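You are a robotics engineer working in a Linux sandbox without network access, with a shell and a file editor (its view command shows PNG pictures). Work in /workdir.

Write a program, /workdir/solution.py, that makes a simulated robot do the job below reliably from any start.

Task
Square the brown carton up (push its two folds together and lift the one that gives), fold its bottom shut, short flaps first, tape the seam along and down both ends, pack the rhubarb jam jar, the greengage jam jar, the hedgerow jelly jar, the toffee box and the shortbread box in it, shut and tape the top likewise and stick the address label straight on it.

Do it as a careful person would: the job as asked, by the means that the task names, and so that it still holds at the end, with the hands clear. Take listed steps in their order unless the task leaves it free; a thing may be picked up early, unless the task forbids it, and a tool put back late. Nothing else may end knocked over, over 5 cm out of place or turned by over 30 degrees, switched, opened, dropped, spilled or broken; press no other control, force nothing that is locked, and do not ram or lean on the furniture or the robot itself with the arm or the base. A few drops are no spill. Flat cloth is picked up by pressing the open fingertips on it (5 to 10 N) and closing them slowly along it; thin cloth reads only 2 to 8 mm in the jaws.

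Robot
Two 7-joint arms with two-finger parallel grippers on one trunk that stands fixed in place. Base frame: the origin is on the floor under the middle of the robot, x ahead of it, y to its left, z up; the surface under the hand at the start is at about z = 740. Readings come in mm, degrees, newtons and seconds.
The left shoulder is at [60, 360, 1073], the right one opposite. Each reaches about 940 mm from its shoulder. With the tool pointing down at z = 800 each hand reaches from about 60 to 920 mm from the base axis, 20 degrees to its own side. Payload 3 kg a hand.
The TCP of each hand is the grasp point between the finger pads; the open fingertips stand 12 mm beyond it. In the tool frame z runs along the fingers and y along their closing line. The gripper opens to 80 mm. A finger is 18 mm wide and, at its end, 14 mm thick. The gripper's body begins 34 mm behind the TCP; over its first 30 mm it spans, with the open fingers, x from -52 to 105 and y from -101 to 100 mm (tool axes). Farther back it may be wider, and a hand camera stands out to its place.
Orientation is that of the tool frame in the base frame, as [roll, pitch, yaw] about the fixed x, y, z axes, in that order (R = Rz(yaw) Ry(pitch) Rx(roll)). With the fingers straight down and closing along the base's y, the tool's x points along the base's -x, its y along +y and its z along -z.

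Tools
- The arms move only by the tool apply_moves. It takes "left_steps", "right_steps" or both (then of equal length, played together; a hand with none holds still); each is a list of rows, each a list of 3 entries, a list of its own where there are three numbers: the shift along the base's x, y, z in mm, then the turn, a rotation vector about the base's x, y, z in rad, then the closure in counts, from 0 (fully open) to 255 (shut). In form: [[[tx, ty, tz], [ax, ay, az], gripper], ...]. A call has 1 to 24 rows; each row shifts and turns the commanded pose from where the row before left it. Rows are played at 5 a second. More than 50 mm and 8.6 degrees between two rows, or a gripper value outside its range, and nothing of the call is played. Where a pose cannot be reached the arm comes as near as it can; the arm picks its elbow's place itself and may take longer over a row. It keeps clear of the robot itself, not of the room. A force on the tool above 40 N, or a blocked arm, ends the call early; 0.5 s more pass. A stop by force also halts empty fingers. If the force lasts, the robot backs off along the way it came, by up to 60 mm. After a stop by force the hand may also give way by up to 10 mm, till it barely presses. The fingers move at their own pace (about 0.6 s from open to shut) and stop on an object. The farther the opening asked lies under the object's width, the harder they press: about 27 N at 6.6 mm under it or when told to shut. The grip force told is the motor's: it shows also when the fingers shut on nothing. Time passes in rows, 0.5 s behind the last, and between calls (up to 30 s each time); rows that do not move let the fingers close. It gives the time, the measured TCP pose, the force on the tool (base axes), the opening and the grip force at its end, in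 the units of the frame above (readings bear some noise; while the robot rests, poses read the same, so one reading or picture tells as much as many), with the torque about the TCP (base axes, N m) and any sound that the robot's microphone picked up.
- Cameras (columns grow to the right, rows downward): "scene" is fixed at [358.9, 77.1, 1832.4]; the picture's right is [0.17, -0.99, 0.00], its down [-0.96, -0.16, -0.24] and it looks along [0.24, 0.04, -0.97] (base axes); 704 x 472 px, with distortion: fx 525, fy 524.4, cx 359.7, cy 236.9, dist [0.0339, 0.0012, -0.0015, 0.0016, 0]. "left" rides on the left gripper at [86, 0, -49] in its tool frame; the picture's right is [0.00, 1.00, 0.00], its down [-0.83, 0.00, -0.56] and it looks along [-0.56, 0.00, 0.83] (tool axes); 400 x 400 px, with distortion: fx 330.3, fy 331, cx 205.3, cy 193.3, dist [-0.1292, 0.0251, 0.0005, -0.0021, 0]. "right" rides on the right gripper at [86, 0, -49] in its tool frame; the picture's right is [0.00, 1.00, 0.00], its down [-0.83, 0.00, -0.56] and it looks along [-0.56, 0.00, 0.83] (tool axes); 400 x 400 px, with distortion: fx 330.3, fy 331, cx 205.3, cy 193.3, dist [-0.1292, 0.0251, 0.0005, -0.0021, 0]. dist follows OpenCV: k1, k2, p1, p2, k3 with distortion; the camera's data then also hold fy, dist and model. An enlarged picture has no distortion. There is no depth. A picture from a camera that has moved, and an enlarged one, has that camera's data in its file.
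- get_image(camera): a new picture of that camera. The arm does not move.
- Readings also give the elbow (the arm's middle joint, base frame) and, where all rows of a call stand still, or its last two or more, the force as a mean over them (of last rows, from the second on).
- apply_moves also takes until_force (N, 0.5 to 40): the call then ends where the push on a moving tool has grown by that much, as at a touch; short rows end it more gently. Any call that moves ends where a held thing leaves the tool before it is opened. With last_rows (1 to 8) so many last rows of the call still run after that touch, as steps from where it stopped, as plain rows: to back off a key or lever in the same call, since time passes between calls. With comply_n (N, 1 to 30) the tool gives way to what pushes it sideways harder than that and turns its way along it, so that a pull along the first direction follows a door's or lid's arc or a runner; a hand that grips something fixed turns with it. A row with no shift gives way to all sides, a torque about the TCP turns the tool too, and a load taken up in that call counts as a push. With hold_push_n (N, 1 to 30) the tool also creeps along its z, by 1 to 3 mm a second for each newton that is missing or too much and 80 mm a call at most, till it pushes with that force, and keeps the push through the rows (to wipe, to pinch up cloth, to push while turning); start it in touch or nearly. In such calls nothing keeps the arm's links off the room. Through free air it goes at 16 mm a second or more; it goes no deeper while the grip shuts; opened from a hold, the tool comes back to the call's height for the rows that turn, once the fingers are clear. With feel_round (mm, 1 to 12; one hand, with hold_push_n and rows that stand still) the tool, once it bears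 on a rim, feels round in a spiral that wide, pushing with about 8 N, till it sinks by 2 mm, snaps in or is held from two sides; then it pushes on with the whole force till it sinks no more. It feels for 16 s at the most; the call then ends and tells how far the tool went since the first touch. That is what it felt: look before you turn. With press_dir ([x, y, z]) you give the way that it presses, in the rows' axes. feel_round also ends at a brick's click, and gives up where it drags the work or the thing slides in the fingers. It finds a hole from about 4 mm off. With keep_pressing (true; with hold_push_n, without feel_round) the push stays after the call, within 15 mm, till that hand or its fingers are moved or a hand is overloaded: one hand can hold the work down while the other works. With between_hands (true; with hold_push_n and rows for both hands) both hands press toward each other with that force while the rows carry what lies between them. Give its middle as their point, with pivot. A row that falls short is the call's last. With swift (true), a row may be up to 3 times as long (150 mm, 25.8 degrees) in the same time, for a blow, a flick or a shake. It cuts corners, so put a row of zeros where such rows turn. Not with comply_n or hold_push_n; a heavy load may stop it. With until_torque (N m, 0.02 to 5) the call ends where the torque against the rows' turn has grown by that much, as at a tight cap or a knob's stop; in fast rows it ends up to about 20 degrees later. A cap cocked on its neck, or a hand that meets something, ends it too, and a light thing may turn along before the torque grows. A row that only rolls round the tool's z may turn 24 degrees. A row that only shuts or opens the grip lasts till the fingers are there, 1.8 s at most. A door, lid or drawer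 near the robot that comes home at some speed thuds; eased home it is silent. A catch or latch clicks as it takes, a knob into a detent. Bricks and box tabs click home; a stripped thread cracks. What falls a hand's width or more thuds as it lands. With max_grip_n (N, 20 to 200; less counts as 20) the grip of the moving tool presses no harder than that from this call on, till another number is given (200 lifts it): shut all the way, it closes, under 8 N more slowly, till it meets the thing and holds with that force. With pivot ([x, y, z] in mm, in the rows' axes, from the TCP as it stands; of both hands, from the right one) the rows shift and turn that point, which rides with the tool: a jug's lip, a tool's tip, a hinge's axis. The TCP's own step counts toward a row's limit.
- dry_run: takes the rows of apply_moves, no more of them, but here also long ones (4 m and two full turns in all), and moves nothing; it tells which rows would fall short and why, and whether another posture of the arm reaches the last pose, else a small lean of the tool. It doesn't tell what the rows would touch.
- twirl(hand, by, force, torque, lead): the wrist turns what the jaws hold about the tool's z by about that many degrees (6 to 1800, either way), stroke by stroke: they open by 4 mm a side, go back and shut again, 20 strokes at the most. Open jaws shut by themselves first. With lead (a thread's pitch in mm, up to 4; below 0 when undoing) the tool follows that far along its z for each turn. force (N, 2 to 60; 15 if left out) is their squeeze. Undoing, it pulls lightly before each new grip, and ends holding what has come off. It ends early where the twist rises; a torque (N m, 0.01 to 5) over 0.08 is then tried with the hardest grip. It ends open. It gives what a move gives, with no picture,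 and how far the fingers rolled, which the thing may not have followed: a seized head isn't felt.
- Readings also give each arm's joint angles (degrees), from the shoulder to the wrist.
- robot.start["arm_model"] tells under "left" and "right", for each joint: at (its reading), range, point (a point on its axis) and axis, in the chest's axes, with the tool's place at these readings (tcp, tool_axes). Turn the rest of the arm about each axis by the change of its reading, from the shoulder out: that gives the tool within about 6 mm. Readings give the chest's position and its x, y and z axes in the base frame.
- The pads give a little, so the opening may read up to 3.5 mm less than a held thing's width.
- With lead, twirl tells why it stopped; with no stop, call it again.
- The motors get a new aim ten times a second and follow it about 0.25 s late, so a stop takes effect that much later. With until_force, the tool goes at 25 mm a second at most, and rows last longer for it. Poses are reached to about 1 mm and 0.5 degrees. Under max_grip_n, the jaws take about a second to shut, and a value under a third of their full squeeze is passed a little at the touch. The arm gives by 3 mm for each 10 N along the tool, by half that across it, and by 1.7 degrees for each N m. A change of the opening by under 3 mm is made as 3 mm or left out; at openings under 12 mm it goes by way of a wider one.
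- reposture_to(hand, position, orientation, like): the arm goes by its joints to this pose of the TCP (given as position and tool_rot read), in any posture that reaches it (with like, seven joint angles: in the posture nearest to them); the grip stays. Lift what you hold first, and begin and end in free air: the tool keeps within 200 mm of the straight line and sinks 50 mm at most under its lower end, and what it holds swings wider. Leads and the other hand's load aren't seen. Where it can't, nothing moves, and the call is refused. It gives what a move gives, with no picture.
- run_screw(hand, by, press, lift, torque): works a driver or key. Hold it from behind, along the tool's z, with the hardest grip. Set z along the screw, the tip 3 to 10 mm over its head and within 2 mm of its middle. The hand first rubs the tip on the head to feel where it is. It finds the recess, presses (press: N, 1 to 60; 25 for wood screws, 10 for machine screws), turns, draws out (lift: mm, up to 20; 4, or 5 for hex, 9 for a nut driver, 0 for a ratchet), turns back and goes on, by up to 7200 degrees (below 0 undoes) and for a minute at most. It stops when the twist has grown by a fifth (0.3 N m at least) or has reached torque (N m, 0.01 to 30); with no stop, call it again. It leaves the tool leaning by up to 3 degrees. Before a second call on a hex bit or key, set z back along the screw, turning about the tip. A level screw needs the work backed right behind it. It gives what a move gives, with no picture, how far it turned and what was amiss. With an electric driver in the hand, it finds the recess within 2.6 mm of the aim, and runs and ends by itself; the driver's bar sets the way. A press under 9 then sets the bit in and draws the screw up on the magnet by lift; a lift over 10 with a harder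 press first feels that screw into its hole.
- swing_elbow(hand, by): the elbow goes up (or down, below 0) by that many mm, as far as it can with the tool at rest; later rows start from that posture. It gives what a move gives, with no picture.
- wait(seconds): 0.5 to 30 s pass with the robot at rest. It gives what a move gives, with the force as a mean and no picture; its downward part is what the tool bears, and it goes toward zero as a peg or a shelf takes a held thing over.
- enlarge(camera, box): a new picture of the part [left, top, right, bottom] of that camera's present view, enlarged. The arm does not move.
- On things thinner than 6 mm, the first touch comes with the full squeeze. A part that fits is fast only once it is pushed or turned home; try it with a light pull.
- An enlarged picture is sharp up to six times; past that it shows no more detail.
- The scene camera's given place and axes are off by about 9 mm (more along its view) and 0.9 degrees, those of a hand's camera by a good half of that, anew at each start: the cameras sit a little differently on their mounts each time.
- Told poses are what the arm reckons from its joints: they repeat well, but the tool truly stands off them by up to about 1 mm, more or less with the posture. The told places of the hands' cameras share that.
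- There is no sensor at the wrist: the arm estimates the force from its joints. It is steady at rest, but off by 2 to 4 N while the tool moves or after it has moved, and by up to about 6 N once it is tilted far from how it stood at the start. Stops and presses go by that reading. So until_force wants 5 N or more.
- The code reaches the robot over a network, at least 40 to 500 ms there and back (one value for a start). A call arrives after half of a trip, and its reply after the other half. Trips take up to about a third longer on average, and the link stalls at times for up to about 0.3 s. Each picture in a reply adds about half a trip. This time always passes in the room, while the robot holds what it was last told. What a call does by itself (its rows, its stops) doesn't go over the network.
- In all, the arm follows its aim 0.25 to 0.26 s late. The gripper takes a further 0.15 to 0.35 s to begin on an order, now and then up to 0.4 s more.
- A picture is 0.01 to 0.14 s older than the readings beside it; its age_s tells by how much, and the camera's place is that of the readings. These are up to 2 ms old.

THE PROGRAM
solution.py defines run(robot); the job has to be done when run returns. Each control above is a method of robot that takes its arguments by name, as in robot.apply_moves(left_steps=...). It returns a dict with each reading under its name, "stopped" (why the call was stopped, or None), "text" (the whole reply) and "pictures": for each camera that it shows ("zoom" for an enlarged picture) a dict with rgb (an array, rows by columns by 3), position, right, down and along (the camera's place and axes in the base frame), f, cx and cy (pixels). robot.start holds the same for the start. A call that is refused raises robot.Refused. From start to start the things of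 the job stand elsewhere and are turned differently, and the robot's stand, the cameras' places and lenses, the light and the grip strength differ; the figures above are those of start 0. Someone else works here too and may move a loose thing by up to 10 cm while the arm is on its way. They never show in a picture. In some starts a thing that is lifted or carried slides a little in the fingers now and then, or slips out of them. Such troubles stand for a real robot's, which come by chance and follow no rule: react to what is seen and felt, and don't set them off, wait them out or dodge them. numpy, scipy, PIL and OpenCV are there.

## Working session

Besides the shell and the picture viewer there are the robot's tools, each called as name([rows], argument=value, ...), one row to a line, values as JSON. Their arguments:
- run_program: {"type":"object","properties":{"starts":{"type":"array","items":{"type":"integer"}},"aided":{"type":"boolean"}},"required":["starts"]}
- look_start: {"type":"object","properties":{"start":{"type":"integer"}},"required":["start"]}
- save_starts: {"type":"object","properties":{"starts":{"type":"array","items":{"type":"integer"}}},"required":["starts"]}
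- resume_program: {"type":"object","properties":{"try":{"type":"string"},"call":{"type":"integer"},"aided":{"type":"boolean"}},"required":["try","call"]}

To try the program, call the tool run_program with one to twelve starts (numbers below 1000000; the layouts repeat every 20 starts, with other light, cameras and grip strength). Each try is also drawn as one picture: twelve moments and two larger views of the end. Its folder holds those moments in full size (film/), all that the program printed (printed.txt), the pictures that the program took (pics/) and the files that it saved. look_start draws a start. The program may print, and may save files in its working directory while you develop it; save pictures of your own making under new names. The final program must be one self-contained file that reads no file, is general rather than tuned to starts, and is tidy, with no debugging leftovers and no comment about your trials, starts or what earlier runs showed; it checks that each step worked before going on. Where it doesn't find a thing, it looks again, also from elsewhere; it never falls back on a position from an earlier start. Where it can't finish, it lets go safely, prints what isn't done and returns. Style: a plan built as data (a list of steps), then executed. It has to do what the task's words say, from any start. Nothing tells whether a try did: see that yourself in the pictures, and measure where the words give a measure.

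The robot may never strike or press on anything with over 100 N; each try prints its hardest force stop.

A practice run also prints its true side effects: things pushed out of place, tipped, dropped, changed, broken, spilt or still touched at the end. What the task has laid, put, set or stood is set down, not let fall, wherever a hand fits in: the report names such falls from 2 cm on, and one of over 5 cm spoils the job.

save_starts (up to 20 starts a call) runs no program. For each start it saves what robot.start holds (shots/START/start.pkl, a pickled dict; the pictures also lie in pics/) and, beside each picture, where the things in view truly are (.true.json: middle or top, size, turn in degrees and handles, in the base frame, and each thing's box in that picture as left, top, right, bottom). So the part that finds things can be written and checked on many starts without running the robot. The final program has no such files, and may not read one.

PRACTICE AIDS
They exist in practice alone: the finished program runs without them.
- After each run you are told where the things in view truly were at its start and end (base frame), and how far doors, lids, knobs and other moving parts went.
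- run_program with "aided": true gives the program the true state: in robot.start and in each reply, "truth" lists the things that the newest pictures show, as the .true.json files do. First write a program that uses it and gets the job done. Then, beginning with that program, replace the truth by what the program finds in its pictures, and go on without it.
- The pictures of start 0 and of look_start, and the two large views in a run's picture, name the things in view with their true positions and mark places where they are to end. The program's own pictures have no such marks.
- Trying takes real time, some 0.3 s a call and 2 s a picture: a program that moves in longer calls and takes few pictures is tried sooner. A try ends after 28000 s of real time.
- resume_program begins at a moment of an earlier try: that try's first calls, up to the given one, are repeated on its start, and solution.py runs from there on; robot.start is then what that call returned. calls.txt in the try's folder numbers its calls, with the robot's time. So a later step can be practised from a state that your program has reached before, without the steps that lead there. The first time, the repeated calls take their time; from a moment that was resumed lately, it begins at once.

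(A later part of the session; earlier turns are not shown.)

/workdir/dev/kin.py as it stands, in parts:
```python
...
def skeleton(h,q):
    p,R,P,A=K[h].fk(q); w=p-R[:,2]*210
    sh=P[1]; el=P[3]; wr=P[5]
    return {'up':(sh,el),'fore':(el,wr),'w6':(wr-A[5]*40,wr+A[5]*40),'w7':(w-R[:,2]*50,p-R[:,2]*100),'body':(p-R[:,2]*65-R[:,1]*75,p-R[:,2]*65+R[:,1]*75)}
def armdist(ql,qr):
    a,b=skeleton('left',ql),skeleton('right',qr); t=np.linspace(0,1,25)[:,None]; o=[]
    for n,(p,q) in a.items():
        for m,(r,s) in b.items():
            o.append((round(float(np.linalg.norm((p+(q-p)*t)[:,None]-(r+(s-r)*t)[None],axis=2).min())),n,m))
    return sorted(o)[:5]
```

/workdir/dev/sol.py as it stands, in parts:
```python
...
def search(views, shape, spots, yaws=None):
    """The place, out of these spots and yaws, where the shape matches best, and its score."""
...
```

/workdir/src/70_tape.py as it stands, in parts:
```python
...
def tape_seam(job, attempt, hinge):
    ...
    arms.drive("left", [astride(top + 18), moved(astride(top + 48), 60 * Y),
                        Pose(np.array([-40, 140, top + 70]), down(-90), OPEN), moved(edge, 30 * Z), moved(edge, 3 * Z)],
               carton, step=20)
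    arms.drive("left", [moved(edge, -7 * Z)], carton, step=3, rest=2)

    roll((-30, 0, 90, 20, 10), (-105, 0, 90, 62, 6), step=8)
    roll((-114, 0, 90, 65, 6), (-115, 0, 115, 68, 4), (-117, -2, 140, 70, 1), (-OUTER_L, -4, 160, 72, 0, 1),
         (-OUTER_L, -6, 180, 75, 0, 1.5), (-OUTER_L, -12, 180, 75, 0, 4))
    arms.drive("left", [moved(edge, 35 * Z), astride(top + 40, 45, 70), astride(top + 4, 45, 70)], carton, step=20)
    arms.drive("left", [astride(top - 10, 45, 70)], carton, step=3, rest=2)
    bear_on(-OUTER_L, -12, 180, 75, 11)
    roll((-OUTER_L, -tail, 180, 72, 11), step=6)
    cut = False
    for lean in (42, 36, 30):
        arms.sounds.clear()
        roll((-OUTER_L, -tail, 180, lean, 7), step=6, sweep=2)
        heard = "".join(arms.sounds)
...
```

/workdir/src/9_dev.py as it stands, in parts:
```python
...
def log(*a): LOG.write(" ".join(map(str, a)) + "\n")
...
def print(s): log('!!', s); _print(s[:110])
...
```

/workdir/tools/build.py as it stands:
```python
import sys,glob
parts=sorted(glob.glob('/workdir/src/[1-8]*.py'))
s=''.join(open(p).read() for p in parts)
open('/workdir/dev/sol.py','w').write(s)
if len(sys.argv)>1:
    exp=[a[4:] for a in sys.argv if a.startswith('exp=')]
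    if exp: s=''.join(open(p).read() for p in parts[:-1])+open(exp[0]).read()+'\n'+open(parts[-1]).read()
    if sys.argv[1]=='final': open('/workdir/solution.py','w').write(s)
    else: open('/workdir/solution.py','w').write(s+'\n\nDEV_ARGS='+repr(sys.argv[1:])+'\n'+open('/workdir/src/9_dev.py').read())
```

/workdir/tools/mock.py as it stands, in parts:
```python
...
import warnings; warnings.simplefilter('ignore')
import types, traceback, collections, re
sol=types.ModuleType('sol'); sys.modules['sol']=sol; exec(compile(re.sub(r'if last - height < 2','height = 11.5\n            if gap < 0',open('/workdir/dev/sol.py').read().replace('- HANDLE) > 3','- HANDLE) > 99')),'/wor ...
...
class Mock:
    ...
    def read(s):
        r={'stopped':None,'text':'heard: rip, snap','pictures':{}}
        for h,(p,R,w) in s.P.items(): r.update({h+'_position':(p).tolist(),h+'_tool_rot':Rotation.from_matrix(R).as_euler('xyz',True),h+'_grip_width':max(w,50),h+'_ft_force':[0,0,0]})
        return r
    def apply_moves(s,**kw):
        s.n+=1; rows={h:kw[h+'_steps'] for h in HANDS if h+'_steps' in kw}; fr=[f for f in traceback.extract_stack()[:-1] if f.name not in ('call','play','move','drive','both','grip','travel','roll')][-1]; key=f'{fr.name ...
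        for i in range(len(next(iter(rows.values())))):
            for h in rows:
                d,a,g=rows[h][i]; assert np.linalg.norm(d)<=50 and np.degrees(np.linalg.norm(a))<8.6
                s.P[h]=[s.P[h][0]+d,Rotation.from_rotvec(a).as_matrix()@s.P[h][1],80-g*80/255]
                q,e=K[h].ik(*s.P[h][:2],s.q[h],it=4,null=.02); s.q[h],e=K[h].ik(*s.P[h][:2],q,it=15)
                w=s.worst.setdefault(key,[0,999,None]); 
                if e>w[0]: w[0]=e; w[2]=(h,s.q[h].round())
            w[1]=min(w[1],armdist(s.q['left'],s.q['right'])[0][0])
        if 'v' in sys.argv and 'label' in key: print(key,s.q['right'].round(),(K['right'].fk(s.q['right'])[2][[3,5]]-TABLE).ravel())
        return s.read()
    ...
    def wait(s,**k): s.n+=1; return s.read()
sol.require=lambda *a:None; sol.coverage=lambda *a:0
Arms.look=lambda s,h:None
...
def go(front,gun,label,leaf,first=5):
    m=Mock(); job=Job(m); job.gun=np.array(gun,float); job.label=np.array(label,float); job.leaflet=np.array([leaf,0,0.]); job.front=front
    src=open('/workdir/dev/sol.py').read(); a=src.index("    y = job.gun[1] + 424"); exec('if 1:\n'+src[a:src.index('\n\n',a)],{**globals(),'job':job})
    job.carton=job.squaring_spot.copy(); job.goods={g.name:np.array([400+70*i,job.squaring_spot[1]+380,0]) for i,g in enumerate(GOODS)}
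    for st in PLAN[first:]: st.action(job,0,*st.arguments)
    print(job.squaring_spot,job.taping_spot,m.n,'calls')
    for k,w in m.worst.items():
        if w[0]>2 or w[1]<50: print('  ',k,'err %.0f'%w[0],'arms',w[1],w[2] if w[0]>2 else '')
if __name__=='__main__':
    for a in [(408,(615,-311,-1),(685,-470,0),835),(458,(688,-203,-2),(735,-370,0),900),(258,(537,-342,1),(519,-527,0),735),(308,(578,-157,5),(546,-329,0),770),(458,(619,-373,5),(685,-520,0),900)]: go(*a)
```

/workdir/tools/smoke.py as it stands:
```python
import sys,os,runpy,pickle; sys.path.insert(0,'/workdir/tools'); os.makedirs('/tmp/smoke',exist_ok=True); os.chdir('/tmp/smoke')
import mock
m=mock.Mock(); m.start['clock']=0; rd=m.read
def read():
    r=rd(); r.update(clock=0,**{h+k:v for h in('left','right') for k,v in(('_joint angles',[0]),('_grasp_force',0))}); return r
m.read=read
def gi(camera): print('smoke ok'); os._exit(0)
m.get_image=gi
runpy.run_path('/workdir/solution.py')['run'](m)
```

```bash
cd /workdir; sed -i 's/^sol.require=lambda \*a:None;/sol.share=lambda *a:(1,1); sol.require=lambda *a:None;/' tools/mock.py; python3 - <<'E'
s=open('/workdir/dev/kin.py').read()
if "'cam'" not in s:
    s=s.replace("'body':(p-R[:,2]*65-R[:,1]*75,p-R[:,2]*65+R[:,1]*75)}","'body':(p-R[:,2]*65-R[:,1]*75,p-R[:,2]*65+R[:,1]*75),'cam':(p-R[:,2]*65,p-R[:,2]*65+R[:,0]*90)}")
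    open('/workdir/dev/kin.py','w').write(s)
E
grep -E "^430 " runs/070_start49/log.txt | cut -c1-120; python3 - <<'E'
import sys,re; sys.path.insert(0,'/workdir/dev')
from kin import *
l=[x for x in open('/workdir/runs/070_start49/log.txt') if x.startswith('430 ')][0]
ql=np.array(re.search(r' q([-\d,]+)',l).group(1).split(','),float)
print(armdist(ql,np.array([8,12,35,146,127,69,-22.])))
E
sed -i 's/w\[1\]<50/w[1]<150/' tools/mock.py; time timeout 550 python3 tools/mock.py 2>&1 | tail -50
```

```text
430 tape_seam:1439 appl |l 591,102,117 F-6,3,17 w70 q30,25,-4,119,3,36,25 (543,184,792 y1.0 t90) Bt90 Bw91 Ft90 Lt90 Rb9
[(119, 'w6', 'body'), (144, 'cam', 'body'), (153, 'fore', 'body'), (171, 'cam', 'cam'), (186, 'w6', 'cam')]
   fold_long_top_flaps:1307 err 0 arms 105 
   fold_long_top_flaps:1309 err 0 arms 56 
   fold_long_top_flaps:1310 err 0 arms 56 
   fold_long_top_flaps:1312 err 0 arms 54 
[500. 187.   0.] [525. 143.   0.] 314 calls
   locate_carton:745 err 0 arms 148 
   fold_short_bottom_flaps:1188 err 0 arms 123 
   fold_short_bottom_flaps:1190 err 0 arms 123 
   fold_long_bottom_flaps:1230 err 0 arms 118 
   fold_long_bottom_flaps:1232 err 0 arms 122 
   hold_shut:1218 err 0 arms 53 
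   tape_seam:1427 err 0 arms 108 
   tape_seam:1431 err 0 arms 108 
   tape_seam:1446 err 0 arms 138 
   tape_seam:1452 err 0 arms 142 
   spread_flaps:1254 err 0 arms 140 
   spread_flaps:1255 err 0 arms 140 
   spread_flaps:1260 err 0 arms 88 
   spread_flaps:1262 err 0 arms 95 
   spread_flaps:1263 err 0 arms 100 
   fold_long_top_flaps:1304 err 0 arms 138 
   fold_long_top_flaps:1305 err 0 arms 143 
   fold_long_top_flaps:1306 err 0 arms 146 
   fold_long_top_flaps:1307 err 0 arms 105 
   fold_long_top_flaps:1309 err 0 arms 56 
   fold_long_top_flaps:1310 err 0 arms 56 
   fold_long_top_flaps:1312 err 0 arms 54 
[600. -29.   0.] [572.  76.   0.] 294 calls
   locate_carton:745 err 0 arms 148 
   fold_short_bottom_flaps:1188 err 0 arms 123 
   fold_short_bottom_flaps:1190 err 0 arms 123 
   fold_long_bottom_flaps:1230 err 0 arms 118 
   fold_long_bottom_flaps:1232 err 0 arms 122 
   hold_shut:1218 err 0 arms 53 
   tape_seam:1427 err 0 arms 108 
   tape_seam:1431 err 0 arms 108 
   tape_seam:1446 err 0 arms 143 
   tape_seam:1452 err 0 arms 147 
   spread_flaps:1254 err 0 arms 140 
   spread_flaps:1255 err 0 arms 140 
   spread_flaps:1260 err 0 arms 111 
   spread_flaps:1262 err 0 arms 116 
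   spread_flaps:1263 err 0 arms 125 
   fold_long_top_flaps:1304 err 0 arms 138 
   fold_long_top_flaps:1305 err 0 arms 143 
   fold_long_top_flaps:1306 err 0 arms 146 
   fold_long_top_flaps:1307 err 0 arms 105 
   fold_long_top_flaps:1309 err 0 arms 56 
   fold_long_top_flaps:1310 err 0 arms 56 
   fold_long_top_flaps:1312 err 0 arms 54 
real	0m56.558s
user	0m56.005s
sys	0m0.115s
```

```bash
cd /workdir; python3 - <<'E'
s=open('/workdir/dev/kin.py').read()
s=s.replace("            o.append((round","            if n in('body','cam') and m in('body','cam'): continue\n            o.append((round")
open('/workdir/dev/kin.py','w').write(s)
s=open('/workdir/tools/mock.py').read()
s=s.replace("w[1]=min(w[1],armdist(s.q['left'],s.q['right'])[0][0])","w[1]=min(w[1],armdist(s.q['left'],s.q['right'])[0])").replace("[0,999,None]","[0,(999,),None]").replace("w[1]<150","w[1][0]<140")
s=s.replace("(685,-520,0),900)]: go(*a)","(685,-520,0),900)][:int(os.environ.get('N',9))]: go(*a)").replace("import types,","import os,types,")
open('/workdir/tools/mock.py','w').write(s)
E
time N=3 timeout 550 python3 tools/mock.py 2>&1 | tail -60
```

```text
[573.  33.   0.] [540. 110.   0.] 294 calls
   fold_long_bottom_flaps:1230 err 0 arms (137, 'body', 'w7') 
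   hold_shut:1218 err 0 arms (109, 'w7', 'body') 
   tape_seam:1427 err 0 arms (108, 'w7', 'body') 
   tape_seam:1431 err 0 arms (108, 'w7', 'body') 
   spread_flaps:1260 err 0 arms (100, 'fore', 'w7') 
   spread_flaps:1262 err 0 arms (106, 'fore', 'w7') 
   spread_flaps:1263 err 0 arms (114, 'fore', 'w7') 
   fold_long_top_flaps:1307 err 0 arms (135, 'body', 'w6') 
   fold_long_top_flaps:1309 err 0 arms (113, 'w7', 'body') 
   fold_long_top_flaps:1310 err 0 arms (113, 'w7', 'body') 
   fold_long_top_flaps:1312 err 0 arms (108, 'w7', 'body') 
[600. 141.   0.] [572 110   0] 294 calls
   fold_long_bottom_flaps:1230 err 0 arms (137, 'body', 'w7') 
   hold_shut:1218 err 0 arms (109, 'w7', 'body') 
   tape_seam:1427 err 0 arms (108, 'w7', 'body') 
   tape_seam:1431 err 0 arms (108, 'w7', 'body') 
   spread_flaps:1260 err 0 arms (99, 'fore', 'w7') 
   spread_flaps:1262 err 0 arms (104, 'fore', 'w7') 
   spread_flaps:1263 err 0 arms (112, 'fore', 'w7') 
   fold_long_top_flaps:1307 err 0 arms (133, 'body', 'w6') 
   fold_long_top_flaps:1309 err 0 arms (113, 'w7', 'body') 
   fold_long_top_flaps:1310 err 0 arms (113, 'w7', 'body') 
   fold_long_top_flaps:1312 err 0 arms (108, 'w7', 'body') 
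[500.   2.   0.] [500. 107.   0.] 314 calls
   fold_long_bottom_flaps:1230 err 0 arms (137, 'body', 'w7') 
   hold_shut:1218 err 0 arms (109, 'w7', 'body') 
   tape_seam:1427 err 0 arms (108, 'w7', 'body') 
   tape_seam:1431 err 0 arms (108, 'w7', 'body') 
   spread_flaps:1260 err 0 arms (103, 'fore', 'w7') 
   spread_flaps:1262 err 0 arms (110, 'fore', 'w7') 
   spread_flaps:1263 err 0 arms (116, 'fore', 'w7') 
   fold_long_top_flaps:1307 err 0 arms (136, 'body', 'fore') 
   fold_long_top_flaps:1309 err 0 arms (113, 'w7', 'body') 
   fold_long_top_flaps:1310 err 0 arms (113, 'w7', 'body') 
   fold_long_top_flaps:1312 err 0 arms (108, 'w7', 'body') 
real	0m35.896s
user	0m35.377s
sys	0m0.142s
```

```bash
cd /workdir; sed -i 's/, 45, 70)/, 70, 70)/g' src/70_tape.py; grep -c "70, 70)" src/70_tape.py; nproc; for d in runs/049* runs/061* runs/063* runs/069* runs/070*; do f=$(ls -tr $d/* -d | head -1); echo "$d $(stat -c %w $d | cut -c12-19) first $(ls -tr --time-style=+%T -l $d/state0.pkl $d/survey_left0.pkl 2>/dev/null | awk '{print $6}') last $(stat -c %y $d/printed.txt | cut -c12-19) calls $(wc -l < $d/calls.txt)"; done
```

```text
3
2
runs/049_start1 14:33:11 first 14:33:15 last 14:33:11 calls 44
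runs/049_start10 14:33:10 first 14:33:14 last 14:33:11 calls 44
runs/049_start11 14:33:11 first 14:33:15 last 14:33:11 calls 44
runs/049_start12 14:33:45 first 14:33:50 last 14:33:46 calls 44
runs/049_start13 14:33:44 first 14:33:48 last 14:33:44 calls 44
runs/049_start14 14:32:40 first 14:32:45 last 14:32:41 calls 44
runs/049_start15 14:32:40 first 14:32:44 last 14:33:49 calls 36
runs/049_start16 14:32:39 first 14:32:43 last 14:32:40 calls 44
runs/049_start17 14:33:43 first 14:33:47 last 14:33:43 calls 44
runs/049_start18 14:33:08 first 14:33:12 last 14:33:09 calls 44
runs/049_start19 14:32:40 first 14:32:45 last 14:32:41 calls 44
runs/061_start0 16:40:55 first 16:40:56 last 17:07:26 calls 450
runs/061_start1 16:40:55 first 16:40:56 last 16:55:42 calls 268
runs/061_start4 16:40:57 first 16:40:58 last 17:19:52 calls 625
runs/061_start5 16:40:56 first 16:40:56 last 16:48:45 calls 162
runs/063_start45 17:33:42 first 17:33:43 last 18:03:17 calls 473
runs/063_start48 17:33:40 first 17:33:41 last 18:01:25 calls 446
runs/063_start57 17:33:45 first 17:33:46 last 17:41:53 calls 185
runs/063_start59 17:33:41 first 17:33:42 last 18:03:00 calls 470
runs/069_start42 18:48:09 first 18:48:10 last 19:15:54 calls 453
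runs/069_start49 18:48:10 first 18:48:11 last 18:49:53 calls 43
runs/069_start53 18:48:09 first 18:48:10 last 18:55:43 calls 161
runs/069_start57 18:48:10 first 18:48:12 last 19:17:01 calls 469
runs/070_start49 19:25:06 first 19:25:07 last 20:07:20 calls 546
runs/070_start53 19:25:04 first 19:25:05 last 20:06:19 calls 511
```

```bash
cd /workdir; python3 tools/build.py tries=3; python3 -u tools/smoke.py; N=1 python3 tools/mock.py | tail -12
```

```text
smoke ok
[573.  33.   0.] [540. 110.   0.] 294 calls
   fold_long_bottom_flaps:1230 err 0 arms (137, 'body', 'w7') 
   hold_shut:1218 err 0 arms (109, 'w7', 'body') 
   tape_seam:1427 err 0 arms (108, 'w7', 'body') 
   tape_seam:1431 err 0 arms (108, 'w7', 'body') 
   spread_flaps:1260 err 0 arms (100, 'fore', 'w7') 
   spread_flaps:1262 err 0 arms (106, 'fore', 'w7') 
   spread_flaps:1263 err 0 arms (114, 'fore', 'w7') 
   fold_long_top_flaps:1307 err 0 arms (135, 'body', 'w6') 
   fold_long_top_flaps:1309 err 0 arms (113, 'w7', 'body') 
   fold_long_top_flaps:1310 err 0 arms (113, 'w7', 'body') 
   fold_long_top_flaps:1312 err 0 arms (108, 'w7', 'body') 
```

run_program(starts=[41,43,46,47,50,51,52,54], aided=true)

```text
start 41: the program ran to its end; ended at 1237 s after 500 calls; force stops 1, the hardest at 40 N; side effects: none; picture: runs/071_start41/film.png
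truly, at the start (base frame, mm): brown carton middle [640.0, 162.0, 742.0], turned -90.0 degrees; rhubarb jam jar middle [594.0, 357.0, 771.0], turned -98.0 degrees; brown carton inside top [596.0, 162.0, 823.0], turned -90.0 degrees; greengage jam jar middle [315.0, 459.0, 771.0], turned 161.0 degrees; hedgerow jelly jar middle [414.0, 37.0, 771.0], turned 115.0 degrees; toffee box middle [432.0, 256.0, 770.0], turned 162.0 degrees; shortbread box middle [735.0, 351.0, 767.0], turned 132.0 degrees; address label middle [569.0, -377.0, 815.0], turned -90.0 degrees; brown carton back bottom flap middle [550.0, 1.0, 751.0], turned to 0.0 degrees (shut 90.0, open 0.0); brown carton back wall middle [641.0, 2.0, 751.0], turned to 178.0 degrees (shut 90.0, open 0.0); red tape gun middle [544.0, -187.0, 769.0], turned 17.0 degrees; brown carton back top flap middle [733.0, 3.0, 751.0], turned to 0.0 degrees (shut 90.0, open 0.0); brown carton front bottom flap middle [549.0, 161.0, 742.0], turned to 0.0 degrees (shut 90.0, open 0.0); brown carton left bottom flap middle [552.0, 196.0, 748.0], turned to 0.0 degrees (shut 90.0, open 0.0); brown carton left wall middle [640.0, 197.0, 748.0], turned to 2.0 degrees (shut 90.0, open 0.0); brown carton front top flap middle [731.0, 163.0, 742.0], turned to 0.0 degrees (shut 90.0, open 0.0)
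truly, at the end (base frame, mm): brown carton middle [545.0, 191.0, 792.0], turned 0.0 degrees; address label middle [548.0, 71.0, 845.0], turned -90.0 degrees; label feeder middle [595.0, -377.0, 777.0], turned -90.0 degrees; brown carton front top flap middle [545.0, 150.0, 843.0], turned to 90.2 degrees (shut 90.0, open 0.0); brown carton left top flap middle [471.0, 111.0, 839.0], turned to 90.0 degrees (shut 90.0, open 0.0); red tape gun middle [548.0, -195.0, 769.0], turned 15.0 degrees; brown carton left wall middle [430.0, 109.0, 792.0], turned to 88.0 degrees (shut 90.0, open 0.0); brown carton right top flap middle [623.0, 107.0, 839.0], turned to 90.0 degrees (shut 90.0, open 0.0); brown carton back top flap middle [550.0, 68.0, 843.0], turned to 90.2 degrees (shut 90.0, open 0.0)
truly, parts that move: brown carton back bottom flap turns from 90 (shut) to 0 (open) degrees: 0 at the start, -0.1 to 90.3 on the way, 90 at the end; brown carton back wall turns from 90 (shut) to 0 (open) degrees: 178 at the start, 50 to 178 on the way, 92 at the end; brown carton back top flap turns from 90 (shut) to 0 (open) degrees: 0 at the start, -140 to 90.3 on the way, 90.2 at the end; brown carton front bottom flap turns from 90 (shut) to 0 (open) degrees: 0 at the start, 0 to 90.3 on the way, 90 at the end; brown carton left bottom flap turns from 90 (shut) to 0 (open) degrees: 0 at the start, 0 to 142.4 on the way, 89.7 at the end; brown carton left wall turns from 90 (shut) to 0 (open) degrees: 2 at the start, 2 to 130 on the way, 88 at the end; brown carton front top flap turns from 90 (shut) to 0 (open) degrees: 0 at the start, -137.9 to 90.3 on the way, 90.2 at the end; brown carton left top flap turns from 90 (shut) to 0 (open) degrees: 0 at the start, -25.4 to 107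 on the way, 90 at the end
clear the work spot: the hedgerow jelly jar is not between the fingers
square the carton up: stopped in row 12 (left hand): the force on the tool passed its limit at 40 N (the readi
pack the shortbread box: stopped in row 2 (left hand): the force on the tool changed by as much as was asked
The carton is packed, taped and labelled.

start 43: the program ran to its end; ended at 800 s after 338 calls; force stops 0; side effects: none; picture: runs/071_start43/film.png
truly, at the start (base frame, mm): brown carton middle [604.0, 57.0, 742.0], turned -76.0 degrees; rhubarb jam jar middle [482.0, 299.0, 771.0], turned -50.0 degrees; brown carton inside top [560.0, 46.0, 823.0], turned -76.0 degrees; greengage jam jar middle [597.0, 236.0, 771.0], turned 162.0 degrees; hedgerow jelly jar middle [454.0, 211.0, 771.0], turned 11.0 degrees; toffee box middle [644.0, 324.0, 770.0], turned 15.0 degrees; shortbread box middle [739.0, 379.0, 767.0], turned -131.0 degrees; brown carton back bottom flap middle [554.0, -120.0, 751.0], turned to 0.0 degrees (shut 90.0, open 0.0); brown carton front bottom flap middle [515.0, 35.0, 742.0], turned to 0.0 degrees (shut 90.0, open 0.0); brown carton left bottom flap middle [510.0, 70.0, 748.0], turned to 0.0 degrees (shut 90.0, open 0.0); brown carton back wall middle [642.0, -98.0, 751.0], turned to 178.0 degrees (shut 90.0, open 0.0); brown carton left wall middle [595.0, 91.0, 748.0], turned to 2.0 degrees (shut 90.0, open 0.0); brown carton back top flap middle [731.0, -76.0, 751.0], turned to 0.0 degrees (shut 90.0, open 0.0); red tape gun middle [615.0, -311.0, 769.0], turned -1.0 degrees; brown carton front top flap middle [692.0, 79.0, 742.0], turned to 0.0 degrees (shut 90.0, open 0.0); brown carton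 left top flap middle [680.0, 112.0, 748.0], turned to 0.0 degrees (shut 90.0, open 0.0)
truly, at the end (base frame, mm): brown carton middle [543.0, 192.0, 792.0], turned -2.0 degrees; rhubarb jam jar middle [476.0, 138.0, 778.0], turned -157.0 degrees; greengage jam jar middle [611.0, 133.0, 778.0], turned -81.0 degrees; hedgerow jelly jar middle [543.0, 135.0, 775.0], turned 9.0 degrees; toffee box middle [499.0, 84.0, 777.0], turned -2.0 degrees; shortbread box middle [828.0, 355.0, 767.0], turned -136.0 degrees; address label middle [685.0, -470.0, 815.0], turned -90.0 degrees; brown carton front top flap middle [545.0, 233.0, 847.0], turned to -84.6 degrees (shut 90.0, open 0.0); brown carton left top flap middle [407.0, 115.0, 876.0], turned to -25.4 degrees (shut 90.0, open 0.0); red tape gun middle [616.0, -311.0, 769.0], turned -1.0 degrees; brown carton left wall middle [425.0, 115.0, 792.0], turned to 88.6 degrees (shut 90.0, open 0.0); label feeder middle [711.0, -470.0, 777.0], turned -90.0 degrees; brown carton right top flap middle [675.0, 105.0, 876.0], turned to -25.0 degrees (shut 90.0, open 0.0)
truly, parts that move: brown carton back bottom flap turns from 90 (shut) to 0 (open) degrees: 0 at the start, 0 to 90.3 on the way, 90 at the end; brown carton front bottom flap turns from 90 (shut) to 0 (open) degrees: 0 at the start, 0 to 90.3 on the way, 90.1 at the end; brown carton left bottom flap turns from 90 (shut) to 0 (open) degrees: 0 at the start, 0 to 142.1 on the way, 89.8 at the end; brown carton back wall turns from 90 (shut) to 0 (open) degrees: 178 at the start, 49.8 to 178 on the way, 91.4 at the end; brown carton left wall turns from 90 (shut) to 0 (open) degrees: 2 at the start, 2 to 130.2 on the way, 88.6 at the end; brown carton back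 top flap turns from 90 (shut) to 0 (open) degrees: 0 at the start, -138.6 to 0.8 on the way, -84.1 at the end; brown carton front top flap turns from 90 (shut) to 0 (open) degrees: 0 at the start, -139.4 to 1.1 on the way, -84.6 at the end; brown carton left top flap turns from 90 (shut) to 0 (open) degrees: 0 at the start, -25.4 to 0 on the way, -25.4 at the end
pack the shortbread box: the shortbread box is not between the fingers
pack the shortbread box: there is no room to take the shortbread box
pack the shortbread box: there is no room to take the shortbread box
pack the shortbread box: there is no room to take the shortbread box
pack the shortbread box: there is no room to take the shortbread box
pack the shortbread box: there is no room to take the shortbread box
Not done: pack the shortbread box; fold the short top flaps; fold the long top flaps; tape the top; put the ta

start 46: the program ran to its end; ended at 1124 s after 449 calls; force stops 0; side effects: none; picture: runs/071_start46/film.png
truly, at the start (base frame, mm): brown carton middle [545.0, 95.0, 742.0], turned -90.0 degrees; rhubarb jam jar middle [406.0, 291.0, 771.0], turned -134.0 degrees; brown carton inside top [500.0, 95.0, 823.0], turned -90.0 degrees; greengage jam jar middle [404.0, 392.0, 771.0], turned 62.0 degrees; hedgerow jelly jar middle [760.0, 238.0, 771.0], turned -156.0 degrees; toffee box middle [713.0, 130.0, 770.0], turned -89.0 degrees; shortbread box middle [609.0, 351.0, 767.0], turned -179.0 degrees; address label middle [635.0, -420.0, 815.0], turned -90.0 degrees; red tape gun middle [569.0, -273.0, 769.0], turned 5.0 degrees; brown carton back wall middle [545.0, -65.0, 751.0], turned to 178.0 degrees (shut 90.0, open 0.0); brown carton back top flap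 middle [636.0, -65.0, 751.0], turned to 0.0 degrees (shut 90.0, open 0.0); brown carton back bottom flap middle [454.0, -65.0, 751.0], turned to 0.0 degrees (shut 90.0, open 0.0); brown carton front top flap middle [636.0, 95.0, 742.0], turned to 0.0 degrees (shut 90.0, open 0.0); brown carton left bottom flap middle [458.0, 130.0, 748.0], turned to 0.0 degrees (shut 90.0, open 0.0); label feeder middle [661.0, -420.0, 777.0], turned -90.0 degrees; brown carton front bottom flap middle [454.0, 95.0, 742.0], turned to 0.0 degrees (shut 90.0, open 0.0)
truly, at the end (base frame, mm): brown carton middle [537.0, 187.0, 792.0], turned 2.0 degrees; address label middle [543.0, 69.0, 845.0], turned -87.0 degrees; brown carton front top flap middle [539.0, 147.0, 843.0], turned to 90.2 degrees (shut 90.0, open 0.0); red tape gun middle [571.0, -273.0, 769.0], turned 5.0 degrees; label feeder middle [661.0, -420.0, 777.0], turned -90.0 degrees; brown carton left top flap middle [466.0, 103.0, 839.0], turned to 90.0 degrees (shut 90.0, open 0.0); brown carton right top flap middle [618.0, 108.0, 839.0], turned to 90.0 degrees (shut 90.0, open 0.0); brown carton left wall middle [425.0, 101.0, 792.0], turned to 89.0 degrees (shut 90.0, open 0.0); brown carton back top flap middle [545.0, 65.0, 843.0], turned to 90.2 degrees (shut 90.0, open 0.0)
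truly, parts that move: brown carton back wall turns from 90 (shut) to 0 (open) degrees: 178 at the start, 49.3 to 178 on the way, 91 at the end; brown carton back top flap turns from 90 (shut) to 0 (open) degrees: 0 at the start, -139.1 to 90.3 on the way, 90.2 at the end; brown carton back bottom flap turns from 90 (shut) to 0 (open) degrees: 0 at the start, 0 to 90.3 on the way, 90 at the end; brown carton front top flap turns from 90 (shut) to 0 (open) degrees: 0 at the start, -138.1 to 90.3 on the way, 90.2 at the end; brown carton left bottom flap turns from 90 (shut) to 0 (open) degrees: 0 at the start, 0 to 142.4 on the way, 89.7 at the end; brown carton front bottom flap turns from 90 (shut) to 0 (open) degrees: 0 at the start, 0 to 90.3 on the way, 90 at the end; brown carton left wall turns from 90 (shut) to 0 (open) degrees: 2 at the start, 2 to 130.7 on the way, 89 at the end; brown carton left top flap turns from 90 (shut) to 0 (open) degrees: 0 at the start, -25.4 to 107.7 on the way, 90 at the end
The carton is packed, taped and labelled.

start 47: the program ran to its end; ended at 1228 s after 499 calls; force stops 1, the hardest at 40 N; side effects: none; picture: runs/071_start47/film.png
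truly, at the start (base frame, mm): brown carton middle [535.0, 92.0, 742.0], turned -82.0 degrees; rhubarb jam jar middle [453.0, 334.0, 771.0], turned 105.0 degrees; brown carton inside top [491.0, 86.0, 823.0], turned -82.0 degrees; greengage jam jar middle [339.0, 386.0, 771.0], turned -102.0 degrees; hedgerow jelly jar middle [539.0, 434.0, 771.0], turned -125.0 degrees; toffee box middle [710.0, 333.0, 770.0], turned -45.0 degrees; shortbread box middle [559.0, 284.0, 767.0], turned -109.0 degrees; address label middle [581.0, -423.0, 815.0], turned -91.0 degrees; brown carton back top flap middle [648.0, -53.0, 751.0], turned to 0.0 degrees (shut 90.0, open 0.0); brown carton back wall middle [558.0, -66.0, 751.0], turned to 178.0 degrees (shut 90.0, open 0.0); brown carton front top flap middle [626.0, 105.0, 742.0], turned to 0.0 degrees (shut 90.0, open 0.0); brown carton back bottom flap middle [468.0, -79.0, 751.0], turned to 0.0 degrees (shut 90.0, open 0.0); brown carton left top flap middle [617.0, 140.0, 748.0], turned to 0.0 degrees (shut 90.0, open 0.0); brown carton left wall middle [530.0, 127.0, 748.0], turned to 2.0 degrees (shut 90.0, open 0.0); carton leaflet middle [870.0, 25.0, 873.0], turned -83.0 degrees; brown carton front bottom flap middle [445.0, 79.0, 742.0], turned to 0.0 degrees (shut 90.0, open 0.0)
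truly, at the end (base frame, mm): brown carton middle [539.0, 194.0, 792.0], turned -1.0 degrees; address label middle [533.0, 73.0, 845.0], turned -90.0 degrees; label feeder middle [607.0, -424.0, 777.0], turned -91.0 degrees; brown carton front top flap middle [539.0, 153.0, 843.0], turned to 90.2 degrees (shut 90.0, open 0.0); brown carton left top flap middle [464.0, 114.0, 839.0], turned to 90.0 degrees (shut 90.0, open 0.0); red tape gun middle [573.0, -247.0, 769.0], turned 1.0 degrees; brown carton left wall middle [424.0, 113.0, 792.0], turned to 88.5 degrees (shut 90.0, open 0.0); brown carton right top flap middle [617.0, 110.0, 839.0], turned to 90.0 degrees (shut 90.0, open 0.0); brown carton back top flap middle [542.0, 71.0, 843.0], turned to 90.2 degrees (shut 90.0, open 0.0)
truly, parts that move: brown carton back top flap turns from 90 (shut) to 0 (open) degrees: 0 at the start, -138.9 to 90.3 on the way, 90.2 at the end; brown carton back wall turns from 90 (shut) to 0 (open) degrees: 178 at the start, 49.5 to 178 on the way, 91.5 at the end; brown carton front top flap turns from 90 (shut) to 0 (open) degrees: 0 at the start, -139.5 to 90.3 on the way, 90.2 at the end; brown carton back bottom flap turns from 90 (shut) to 0 (open) degrees: 0 at the start, -0.4 to 90.3 on the way, 90 at the end; brown carton left top flap turns from 90 (shut) to 0 (open) degrees: 0 at the start, -25.4 to 107.7 on the way, 90 at the end; brown carton left wall turns from 90 (shut) to 0 (open) degrees: 2 at the start, 2 to 130.5 on the way, 88.5 at the end; brown carton front bottom flap turns from 90 (shut) to 0 (open) degrees: 0 at the start, 0 to 90.3 on the way, 90 at the end; brown carton left bottom flap turns from 90 (shut) to 0 (open) degrees: 0 at the start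, 0 to 142.4 on the way, 89.7 at the end
square the carton up: stopped in row 20 (left hand): the force on the tool passed its limit at 40 N (the readi
The carton is packed, taped and labelled.

start 50: the program ran to its end; ended at 1008 s after 435 calls; force stops 0; side effects: parcel gun is still touched; picture: runs/071_start50/film.png
truly, at the start (base frame, mm): brown carton middle [615.0, -17.0, 742.0], turned -99.0 degrees; rhubarb jam jar middle [684.0, 194.0, 771.0], turned 172.0 degrees; brown carton inside top [571.0, -10.0, 823.0], turned -99.0 degrees; greengage jam jar middle [541.0, 341.0, 771.0], turned -164.0 degrees; hedgerow jelly jar middle [751.0, 338.0, 771.0], turned -71.0 degrees; toffee box middle [778.0, 215.0, 770.0], turned 135.0 degrees; shortbread box middle [505.0, 256.0, 767.0], turned -9.0 degrees; address label middle [663.0, -525.0, 815.0], turned -87.0 degrees; brown carton back wall middle [590.0, -175.0, 751.0], turned to 178.0 degrees (shut 90.0, open 0.0); brown carton back bottom flap middle [499.0, -160.0, 751.0], turned to 0.0 degrees (shut 90.0, open 0.0); brown carton back top flap middle [680.0, -189.0, 751.0], turned to 0.0 degrees (shut 90.0, open 0.0); red tape gun middle [601.0, -366.0, 769.0], turned 1.0 degrees; brown carton front bottom flap middle [525.0, -2.0, 742.0], turned to 0.0 degrees (shut 90.0, open 0.0); brown carton left wall middle [620.0, 18.0, 748.0], turned to 2.0 degrees (shut 90.0, open 0.0); brown carton front top flap middle [705.0, -31.0, 742.0], turned to 0.0 degrees (shut 90.0, open 0.0); brown carton left bottom flap middle [534.0, 32.0, 748.0], turned to 0.0 degrees (shut 90.0, open 0.0)
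truly, at the end (base frame, mm): brown carton middle [544.0, 163.0, 871.0], turned -180.0 degrees; rhubarb jam jar middle [712.0, 273.0, 771.0], turned -143.0 degrees; brown carton inside top [544.0, 81.0, 916.0], turned -180.0 degrees; greengage jam jar middle [520.0, 358.0, 771.0], turned -164.0 degrees; hedgerow jelly jar middle [751.0, 338.0, 771.0], turned -71.0 degrees; toffee box middle [779.0, 214.0, 770.0], turned 180.0 degrees; shortbread box middle [605.0, 358.0, 767.0], turned 0.0 degrees; address label middle [663.0, -525.0, 815.0], turned -87.0 degrees; red tape gun middle [283.0, -41.0, 1056.0], turned 0.0 degrees; brown carton right wall middle [426.0, 81.0, 871.0], turned to 89.0 degrees (shut 90.0, open 0.0); brown carton right bottom flap middle [466.0, 80.0, 918.0], turned to 90.0 degrees (shut 90.0, open 0.0); brown carton back bottom flap middle [542.0, 40.0, 922.0], turned to 90.3 degrees (shut 90.0, open 0.0); brown carton right top flap middle [426.0, 81.0, 784.0], turned to -0.0 degrees (shut 90.0, open 0.0); brown carton front bottom flap middle [544.0, 122.0, 922.0], turned to 90.3 degrees (shut 90.0, open 0.0); brown carton back wall middle [542.0, -1.0, 871.0], turned to 91.0 degrees (shut 90.0, open 0.0); brown carton left bottom flap middle [619.0, 82.0, 918.0], turned to 90.0 degrees (shut 90.0, open 0.0)
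truly, parts that move: brown carton back wall turns from 90 (shut) to 0 (open) degrees: 178 at the start, 49.5 to 178 on the way, 91 at the end; brown carton back bottom flap turns from 90 (shut) to 0 (open) degrees: 0 at the start, 0 to 90.4 on the way, 90.3 at the end; brown carton back top flap turns from 90 (shut) to 0 (open) degrees: 0 at the start, -0.9 to 1.6 on the way, 0.8 at the end; brown carton front bottom flap turns from 90 (shut) to 0 (open) degrees: 0 at the start, 0 to 90.3 on the way, 90.3 at the end; brown carton left wall turns from 90 (shut) to 0 (open) degrees: 2 at the start, 2 to 130.5 on the way, 89 at the end; brown carton front top flap turns from 90 (shut) to 0 (open) degrees: 0 at the start, 0 to 2.2 on the way, 0 at the end; brown carton left bottom flap turns from 90 (shut) to 0 (open) degrees: 0 at the start, 0 to 140.9 on the way, 90 at the end; brown carton left top flap turns from 90 (shut) to 0 (open) degrees: 0 at the start, 0 to 0 on the way, 0 at the end
tape the bottom: the tape does not unroll
check the bottom tape: the tape does not run the whole way
check the bottom tape: the tape does not run the whole way
tape the bottom: the tape does not unroll
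tape the bottom: the roller does not meet the carton where it should
Not done: tape the bottom; put the tape gun back; check the bottom tape; turn the carton upright; spread the t

start 51: the program ran to its end; ended at 1235 s after 453 calls; force stops 0; side effects: none; picture: runs/071_start51/film.png
truly, at the start (base frame, mm): brown carton middle [595.0, 145.0, 742.0], turned -90.0 degrees; rhubarb jam jar middle [455.0, 318.0, 771.0], turned 175.0 degrees; brown carton inside top [550.0, 145.0, 823.0], turned -90.0 degrees; greengage jam jar middle [577.0, 318.0, 771.0], turned -65.0 degrees; hedgerow jelly jar middle [699.0, 328.0, 771.0], turned -14.0 degrees; toffee box middle [527.0, 421.0, 770.0], turned 126.0 degrees; shortbread box middle [680.0, 491.0, 767.0], turned 79.0 degrees; address label middle [685.0, -370.0, 815.0], turned -90.0 degrees; brown carton back bottom flap middle [504.0, -15.0, 751.0], turned to 0.0 degrees (shut 90.0, open 0.0); brown carton back wall middle [595.0, -15.0, 751.0], turned to 178.0 degrees (shut 90.0, open 0.0); brown carton left bottom flap middle [507.0, 180.0, 748.0], turned to 0.0 degrees (shut 90.0, open 0.0); brown carton front bottom flap middle [504.0, 145.0, 742.0], turned to 0.0 degrees (shut 90.0, open 0.0); brown carton left wall middle [595.0, 180.0, 748.0], turned to 2.0 degrees (shut 90.0, open 0.0); red tape gun middle [619.0, -223.0, 769.0], turned 5.0 degrees; brown carton back top flap middle [686.0, -15.0, 751.0], turned to 0.0 degrees (shut 90.0, open 0.0); brown carton left top flap middle [682.0, 180.0, 748.0], turned to 0.0 degrees (shut 90.0, open 0.0)
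truly, at the end (base frame, mm): brown carton middle [540.0, 182.0, 792.0], turned 0.0 degrees; address label middle [547.0, 61.0, 845.0], turned -90.0 degrees; brown carton front top flap middle [540.0, 141.0, 843.0], turned to 90.2 degrees (shut 90.0, open 0.0); brown carton left top flap middle [465.0, 101.0, 839.0], turned to 90.0 degrees (shut 90.0, open 0.0); label feeder middle [711.0, -370.0, 777.0], turned -90.0 degrees; red tape gun middle [619.0, -226.0, 769.0], turned 5.0 degrees; brown carton left wall middle [425.0, 100.0, 792.0], turned to 88.6 degrees (shut 90.0, open 0.0); brown carton right top flap middle [618.0, 99.0, 839.0], turned to 90.0 degrees (shut 90.0, open 0.0); brown carton back top flap middle [543.0, 59.0, 843.0], turned to 90.3 degrees (shut 90.0, open 0.0)
truly, parts that move: brown carton back bottom flap turns from 90 (shut) to 0 (open) degrees: 0 at the start, 0 to 90.3 on the way, 90 at the end; brown carton back wall turns from 90 (shut) to 0 (open) degrees: 178 at the start, 49.3 to 178 on the way, 91.4 at the end; brown carton left bottom flap turns from 90 (shut) to 0 (open) degrees: 0 at the start, 0 to 144.5 on the way, 89.7 at the end; brown carton front bottom flap turns from 90 (shut) to 0 (open) degrees: 0 at the start, 0 to 90.3 on the way, 90 at the end; brown carton left wall turns from 90 (shut) to 0 (open) degrees: 2 at the start, 2 to 130.7 on the way, 88.6 at the end; brown carton back top flap turns from 90 (shut) to 0 (open) degrees: 0 at the start, -139.3 to 90.3 on the way, 90.3 at the end; brown carton left top flap turns from 90 (shut) to 0 (open) degrees: 0 at the start, -25.6 to 108.2 on the way, 90 at the end; brown carton right bottom flap turns from 90 (shut) to 0 (open) degrees: -0 at the start, -0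 to 142 on the way, 89.7 at the end
The carton is packed, taped and labelled.

start 52: the program ran to its end; ended at 334 s after 172 calls; force stops 0; side effects: none; picture: runs/071_start52/film.png
truly, at the start (base frame, mm): brown carton middle [488.0, 75.0, 742.0], turned -81.0 degrees; rhubarb jam jar middle [685.0, 273.0, 771.0], turned 56.0 degrees; brown carton inside top [444.0, 69.0, 823.0], turned -81.0 degrees; greengage jam jar middle [439.0, 388.0, 771.0], turned 173.0 degrees; hedgerow jelly jar middle [584.0, 382.0, 771.0], turned 67.0 degrees; toffee box middle [675.0, 177.0, 770.0], turned -125.0 degrees; shortbread box middle [388.0, 311.0, 767.0], turned -21.0 degrees; address label middle [591.0, -477.0, 815.0], turned -90.0 degrees; brown carton back top flap middle [603.0, -68.0, 751.0], turned to 0.0 degrees (shut 90.0, open 0.0); brown carton back wall middle [513.0, -83.0, 751.0], turned to 178.0 degrees (shut 90.0, open 0.0); red tape gun middle [544.0, -312.0, 769.0], turned 0.0 degrees; brown carton back bottom flap middle [423.0, -97.0, 751.0], turned to 0.0 degrees (shut 90.0, open 0.0); carton leaflet middle [856.0, -19.0, 873.0], turned -91.0 degrees; brown carton left wall middle [483.0, 110.0, 748.0], turned to 2.0 degrees (shut 90.0, open 0.0); brown carton left top flap middle [569.0, 124.0, 748.0], turned to 0.0 degrees (shut 90.0, open 0.0); brown carton front top flap middle [578.0, 90.0, 742.0], turned to 0.0 degrees (shut 90.0, open 0.0)
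truly, at the end (base frame, mm): brown carton middle [420.0, 23.0, 871.0], turned -89.0 degrees; rhubarb jam jar middle [691.0, 294.0, 771.0], turned 55.0 degrees; brown carton inside top [502.0, 25.0, 916.0], turned -89.0 degrees; greengage jam jar middle [439.0, 388.0, 771.0], turned 173.0 degrees; hedgerow jelly jar middle [584.0, 382.0, 771.0], turned 67.0 degrees; toffee box middle [758.0, 260.0, 770.0], turned -180.0 degrees; shortbread box middle [360.0, 312.0, 767.0], turned -90.0 degrees; address label middle [591.0, -477.0, 815.0], turned -90.0 degrees; brown carton left bottom flap middle [500.0, 141.0, 959.0], turned to 0.1 degrees (shut 90.0, open 0.0); brown carton right bottom flap middle [504.0, -92.0, 959.0], turned to 0.0 degrees (shut 90.0, open 0.0); brown carton left wall middle [500.0, 141.0, 871.0], turned to 89.7 degrees (shut 90.0, open 0.0); red tape gun middle [544.0, -312.0, 769.0], turned 0.0 degrees; label feeder middle [617.0, -477.0, 777.0], turned -90.0 degrees; brown carton right wall middle [504.0, -92.0, 871.0], turned to 89.7 degrees (shut 90.0, open 0.0); brown carton front bottom flap middle [420.0, 23.0, 963.0], turned to 0.1 degrees (shut 90.0, open 0.0); brown carton left top flap middle [500.0, 141.0, 784.0], turned to 0.1 degrees (shut 90.0, open 0.0)
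truly, parts that move: brown carton back top flap turns from 90 (shut) to 0 (open) degrees: 0 at the start, 0 to 0 on the way, 0 at the end; brown carton back wall turns from 90 (shut) to 0 (open) degrees: 178 at the start, 48.8 to 178 on the way, 90.3 at the end; brown carton back bottom flap turns from 90 (shut) to 0 (open) degrees: 0 at the start, 0 to 0 on the way, 0 at the end; brown carton left wall turns from 90 (shut) to 0 (open) degrees: 2 at the start, 2 to 131.2 on the way, 89.7 at the end; brown carton left top flap turns from 90 (shut) to 0 (open) degrees: 0 at the start, 0 to 0.1 on the way, 0.1 at the end; brown carton front top flap turns from 90 (shut) to 0 (open) degrees: 0 at the start, 0 to 1 on the way, 1 at the end; brown carton front bottom flap turns from 90 (shut) to 0 (open) degrees: 0 at the start, 0 to 0.1 on the way, 0.1 at the end; brown carton left bottom flap turns from 90 (shut) to 0 (open) degrees: 0 at the start, 0 to 0.1 on the way, 0.1 at the end
stand it bottom up: the carton does not stand open on its end
stand it bottom up: the carton is not as it should be
stand it bottom up: the carton is not as it should be
Not done: stand it bottom up; fold the short bottom flaps; swing the seam into line; fold the long bottom flap

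start 54: the program ran to its end; ended at 1308 s after 469 calls; force stops 1, the hardest at 40 N; side effects: none; picture: runs/071_start54/film.png
truly, at the start (base frame, mm): brown carton middle [540.0, 58.0, 742.0], turned -88.0 degrees; rhubarb jam jar middle [391.0, 402.0, 771.0], turned -137.0 degrees; brown carton inside top [495.0, 57.0, 823.0], turned -88.0 degrees; greengage jam jar middle [586.0, 379.0, 771.0], turned 150.0 degrees; hedgerow jelly jar middle [402.0, 252.0, 771.0], turned -133.0 degrees; toffee box middle [476.0, 333.0, 770.0], turned -171.0 degrees; shortbread box middle [593.0, 269.0, 767.0], turned 155.0 degrees; address label middle [586.0, -472.0, 815.0], turned -92.0 degrees; brown carton back bottom flap middle [453.0, -104.0, 751.0], turned to 0.0 degrees (shut 90.0, open 0.0); brown carton back wall middle [544.0, -101.0, 751.0], turned to 178.0 degrees (shut 90.0, open 0.0); brown carton front bottom flap middle [448.0, 56.0, 742.0], turned to 0.0 degrees (shut 90.0, open 0.0); brown carton left bottom flap middle [451.0, 91.0, 748.0], turned to 0.0 degrees (shut 90.0, open 0.0); brown carton left wall middle [539.0, 94.0, 748.0], turned to 2.0 degrees (shut 90.0, open 0.0); brown carton back top flap middle [635.0, -99.0, 751.0], turned to 0.0 degrees (shut 90.0, open 0.0); red tape gun middle [503.0, -299.0, 769.0], turned 8.0 degrees; brown carton front top flap middle [631.0, 61.0, 742.0], turned to 0.0 degrees (shut 90.0, open 0.0)
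truly, at the end (base frame, mm): brown carton middle [533.0, 192.0, 792.0], turned 1.0 degrees; address label middle [543.0, 72.0, 845.0], turned -89.0 degrees; red tape gun middle [503.0, -302.0, 769.0], turned 8.0 degrees; brown carton front top flap middle [533.0, 151.0, 843.0], turned to 90.2 degrees (shut 90.0, open 0.0); label feeder middle [612.0, -473.0, 777.0], turned -92.0 degrees; brown carton left top flap middle [460.0, 111.0, 839.0], turned to 90.0 degrees (shut 90.0, open 0.0); brown carton right top flap middle [612.0, 110.0, 839.0], turned to 90.0 degrees (shut 90.0, open 0.0); brown carton left wall middle [419.0, 109.0, 792.0], turned to 88.4 degrees (shut 90.0, open 0.0); brown carton back top flap middle [538.0, 69.0, 843.0], turned to 90.2 degrees (shut 90.0, open 0.0)
truly, parts that move: brown carton back bottom flap turns from 90 (shut) to 0 (open) degrees: 0 at the start, -0.4 to 90.3 on the way, 90 at the end; brown carton back wall turns from 90 (shut) to 0 (open) degrees: 178 at the start, 49 to 178 on the way, 91.6 at the end; brown carton front bottom flap turns from 90 (shut) to 0 (open) degrees: 0 at the start, 0 to 90.3 on the way, 90 at the end; brown carton left bottom flap turns from 90 (shut) to 0 (open) degrees: 0 at the start, 0 to 141.8 on the way, 89.7 at the end; brown carton left wall turns from 90 (shut) to 0 (open) degrees: 2 at the start, 2 to 131 on the way, 88.4 at the end; brown carton back top flap turns from 90 (shut) to 0 (open) degrees: 0 at the start, -139.2 to 90.3 on the way, 90.2 at the end; brown carton front top flap turns from 90 (shut) to 0 (open) degrees: 0 at the start, -138.8 to 90.3 on the way, 90.2 at the end; brown carton right wall turns from 90 (shut) to 0 (open) degrees: 2 at the start, 2 to 131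 on the way, 88.4 at the end
square the carton up: stopped in row 13 (right hand): the force on the tool passed its limit at 40 N (the read
The carton is packed, taped and labelled.
```

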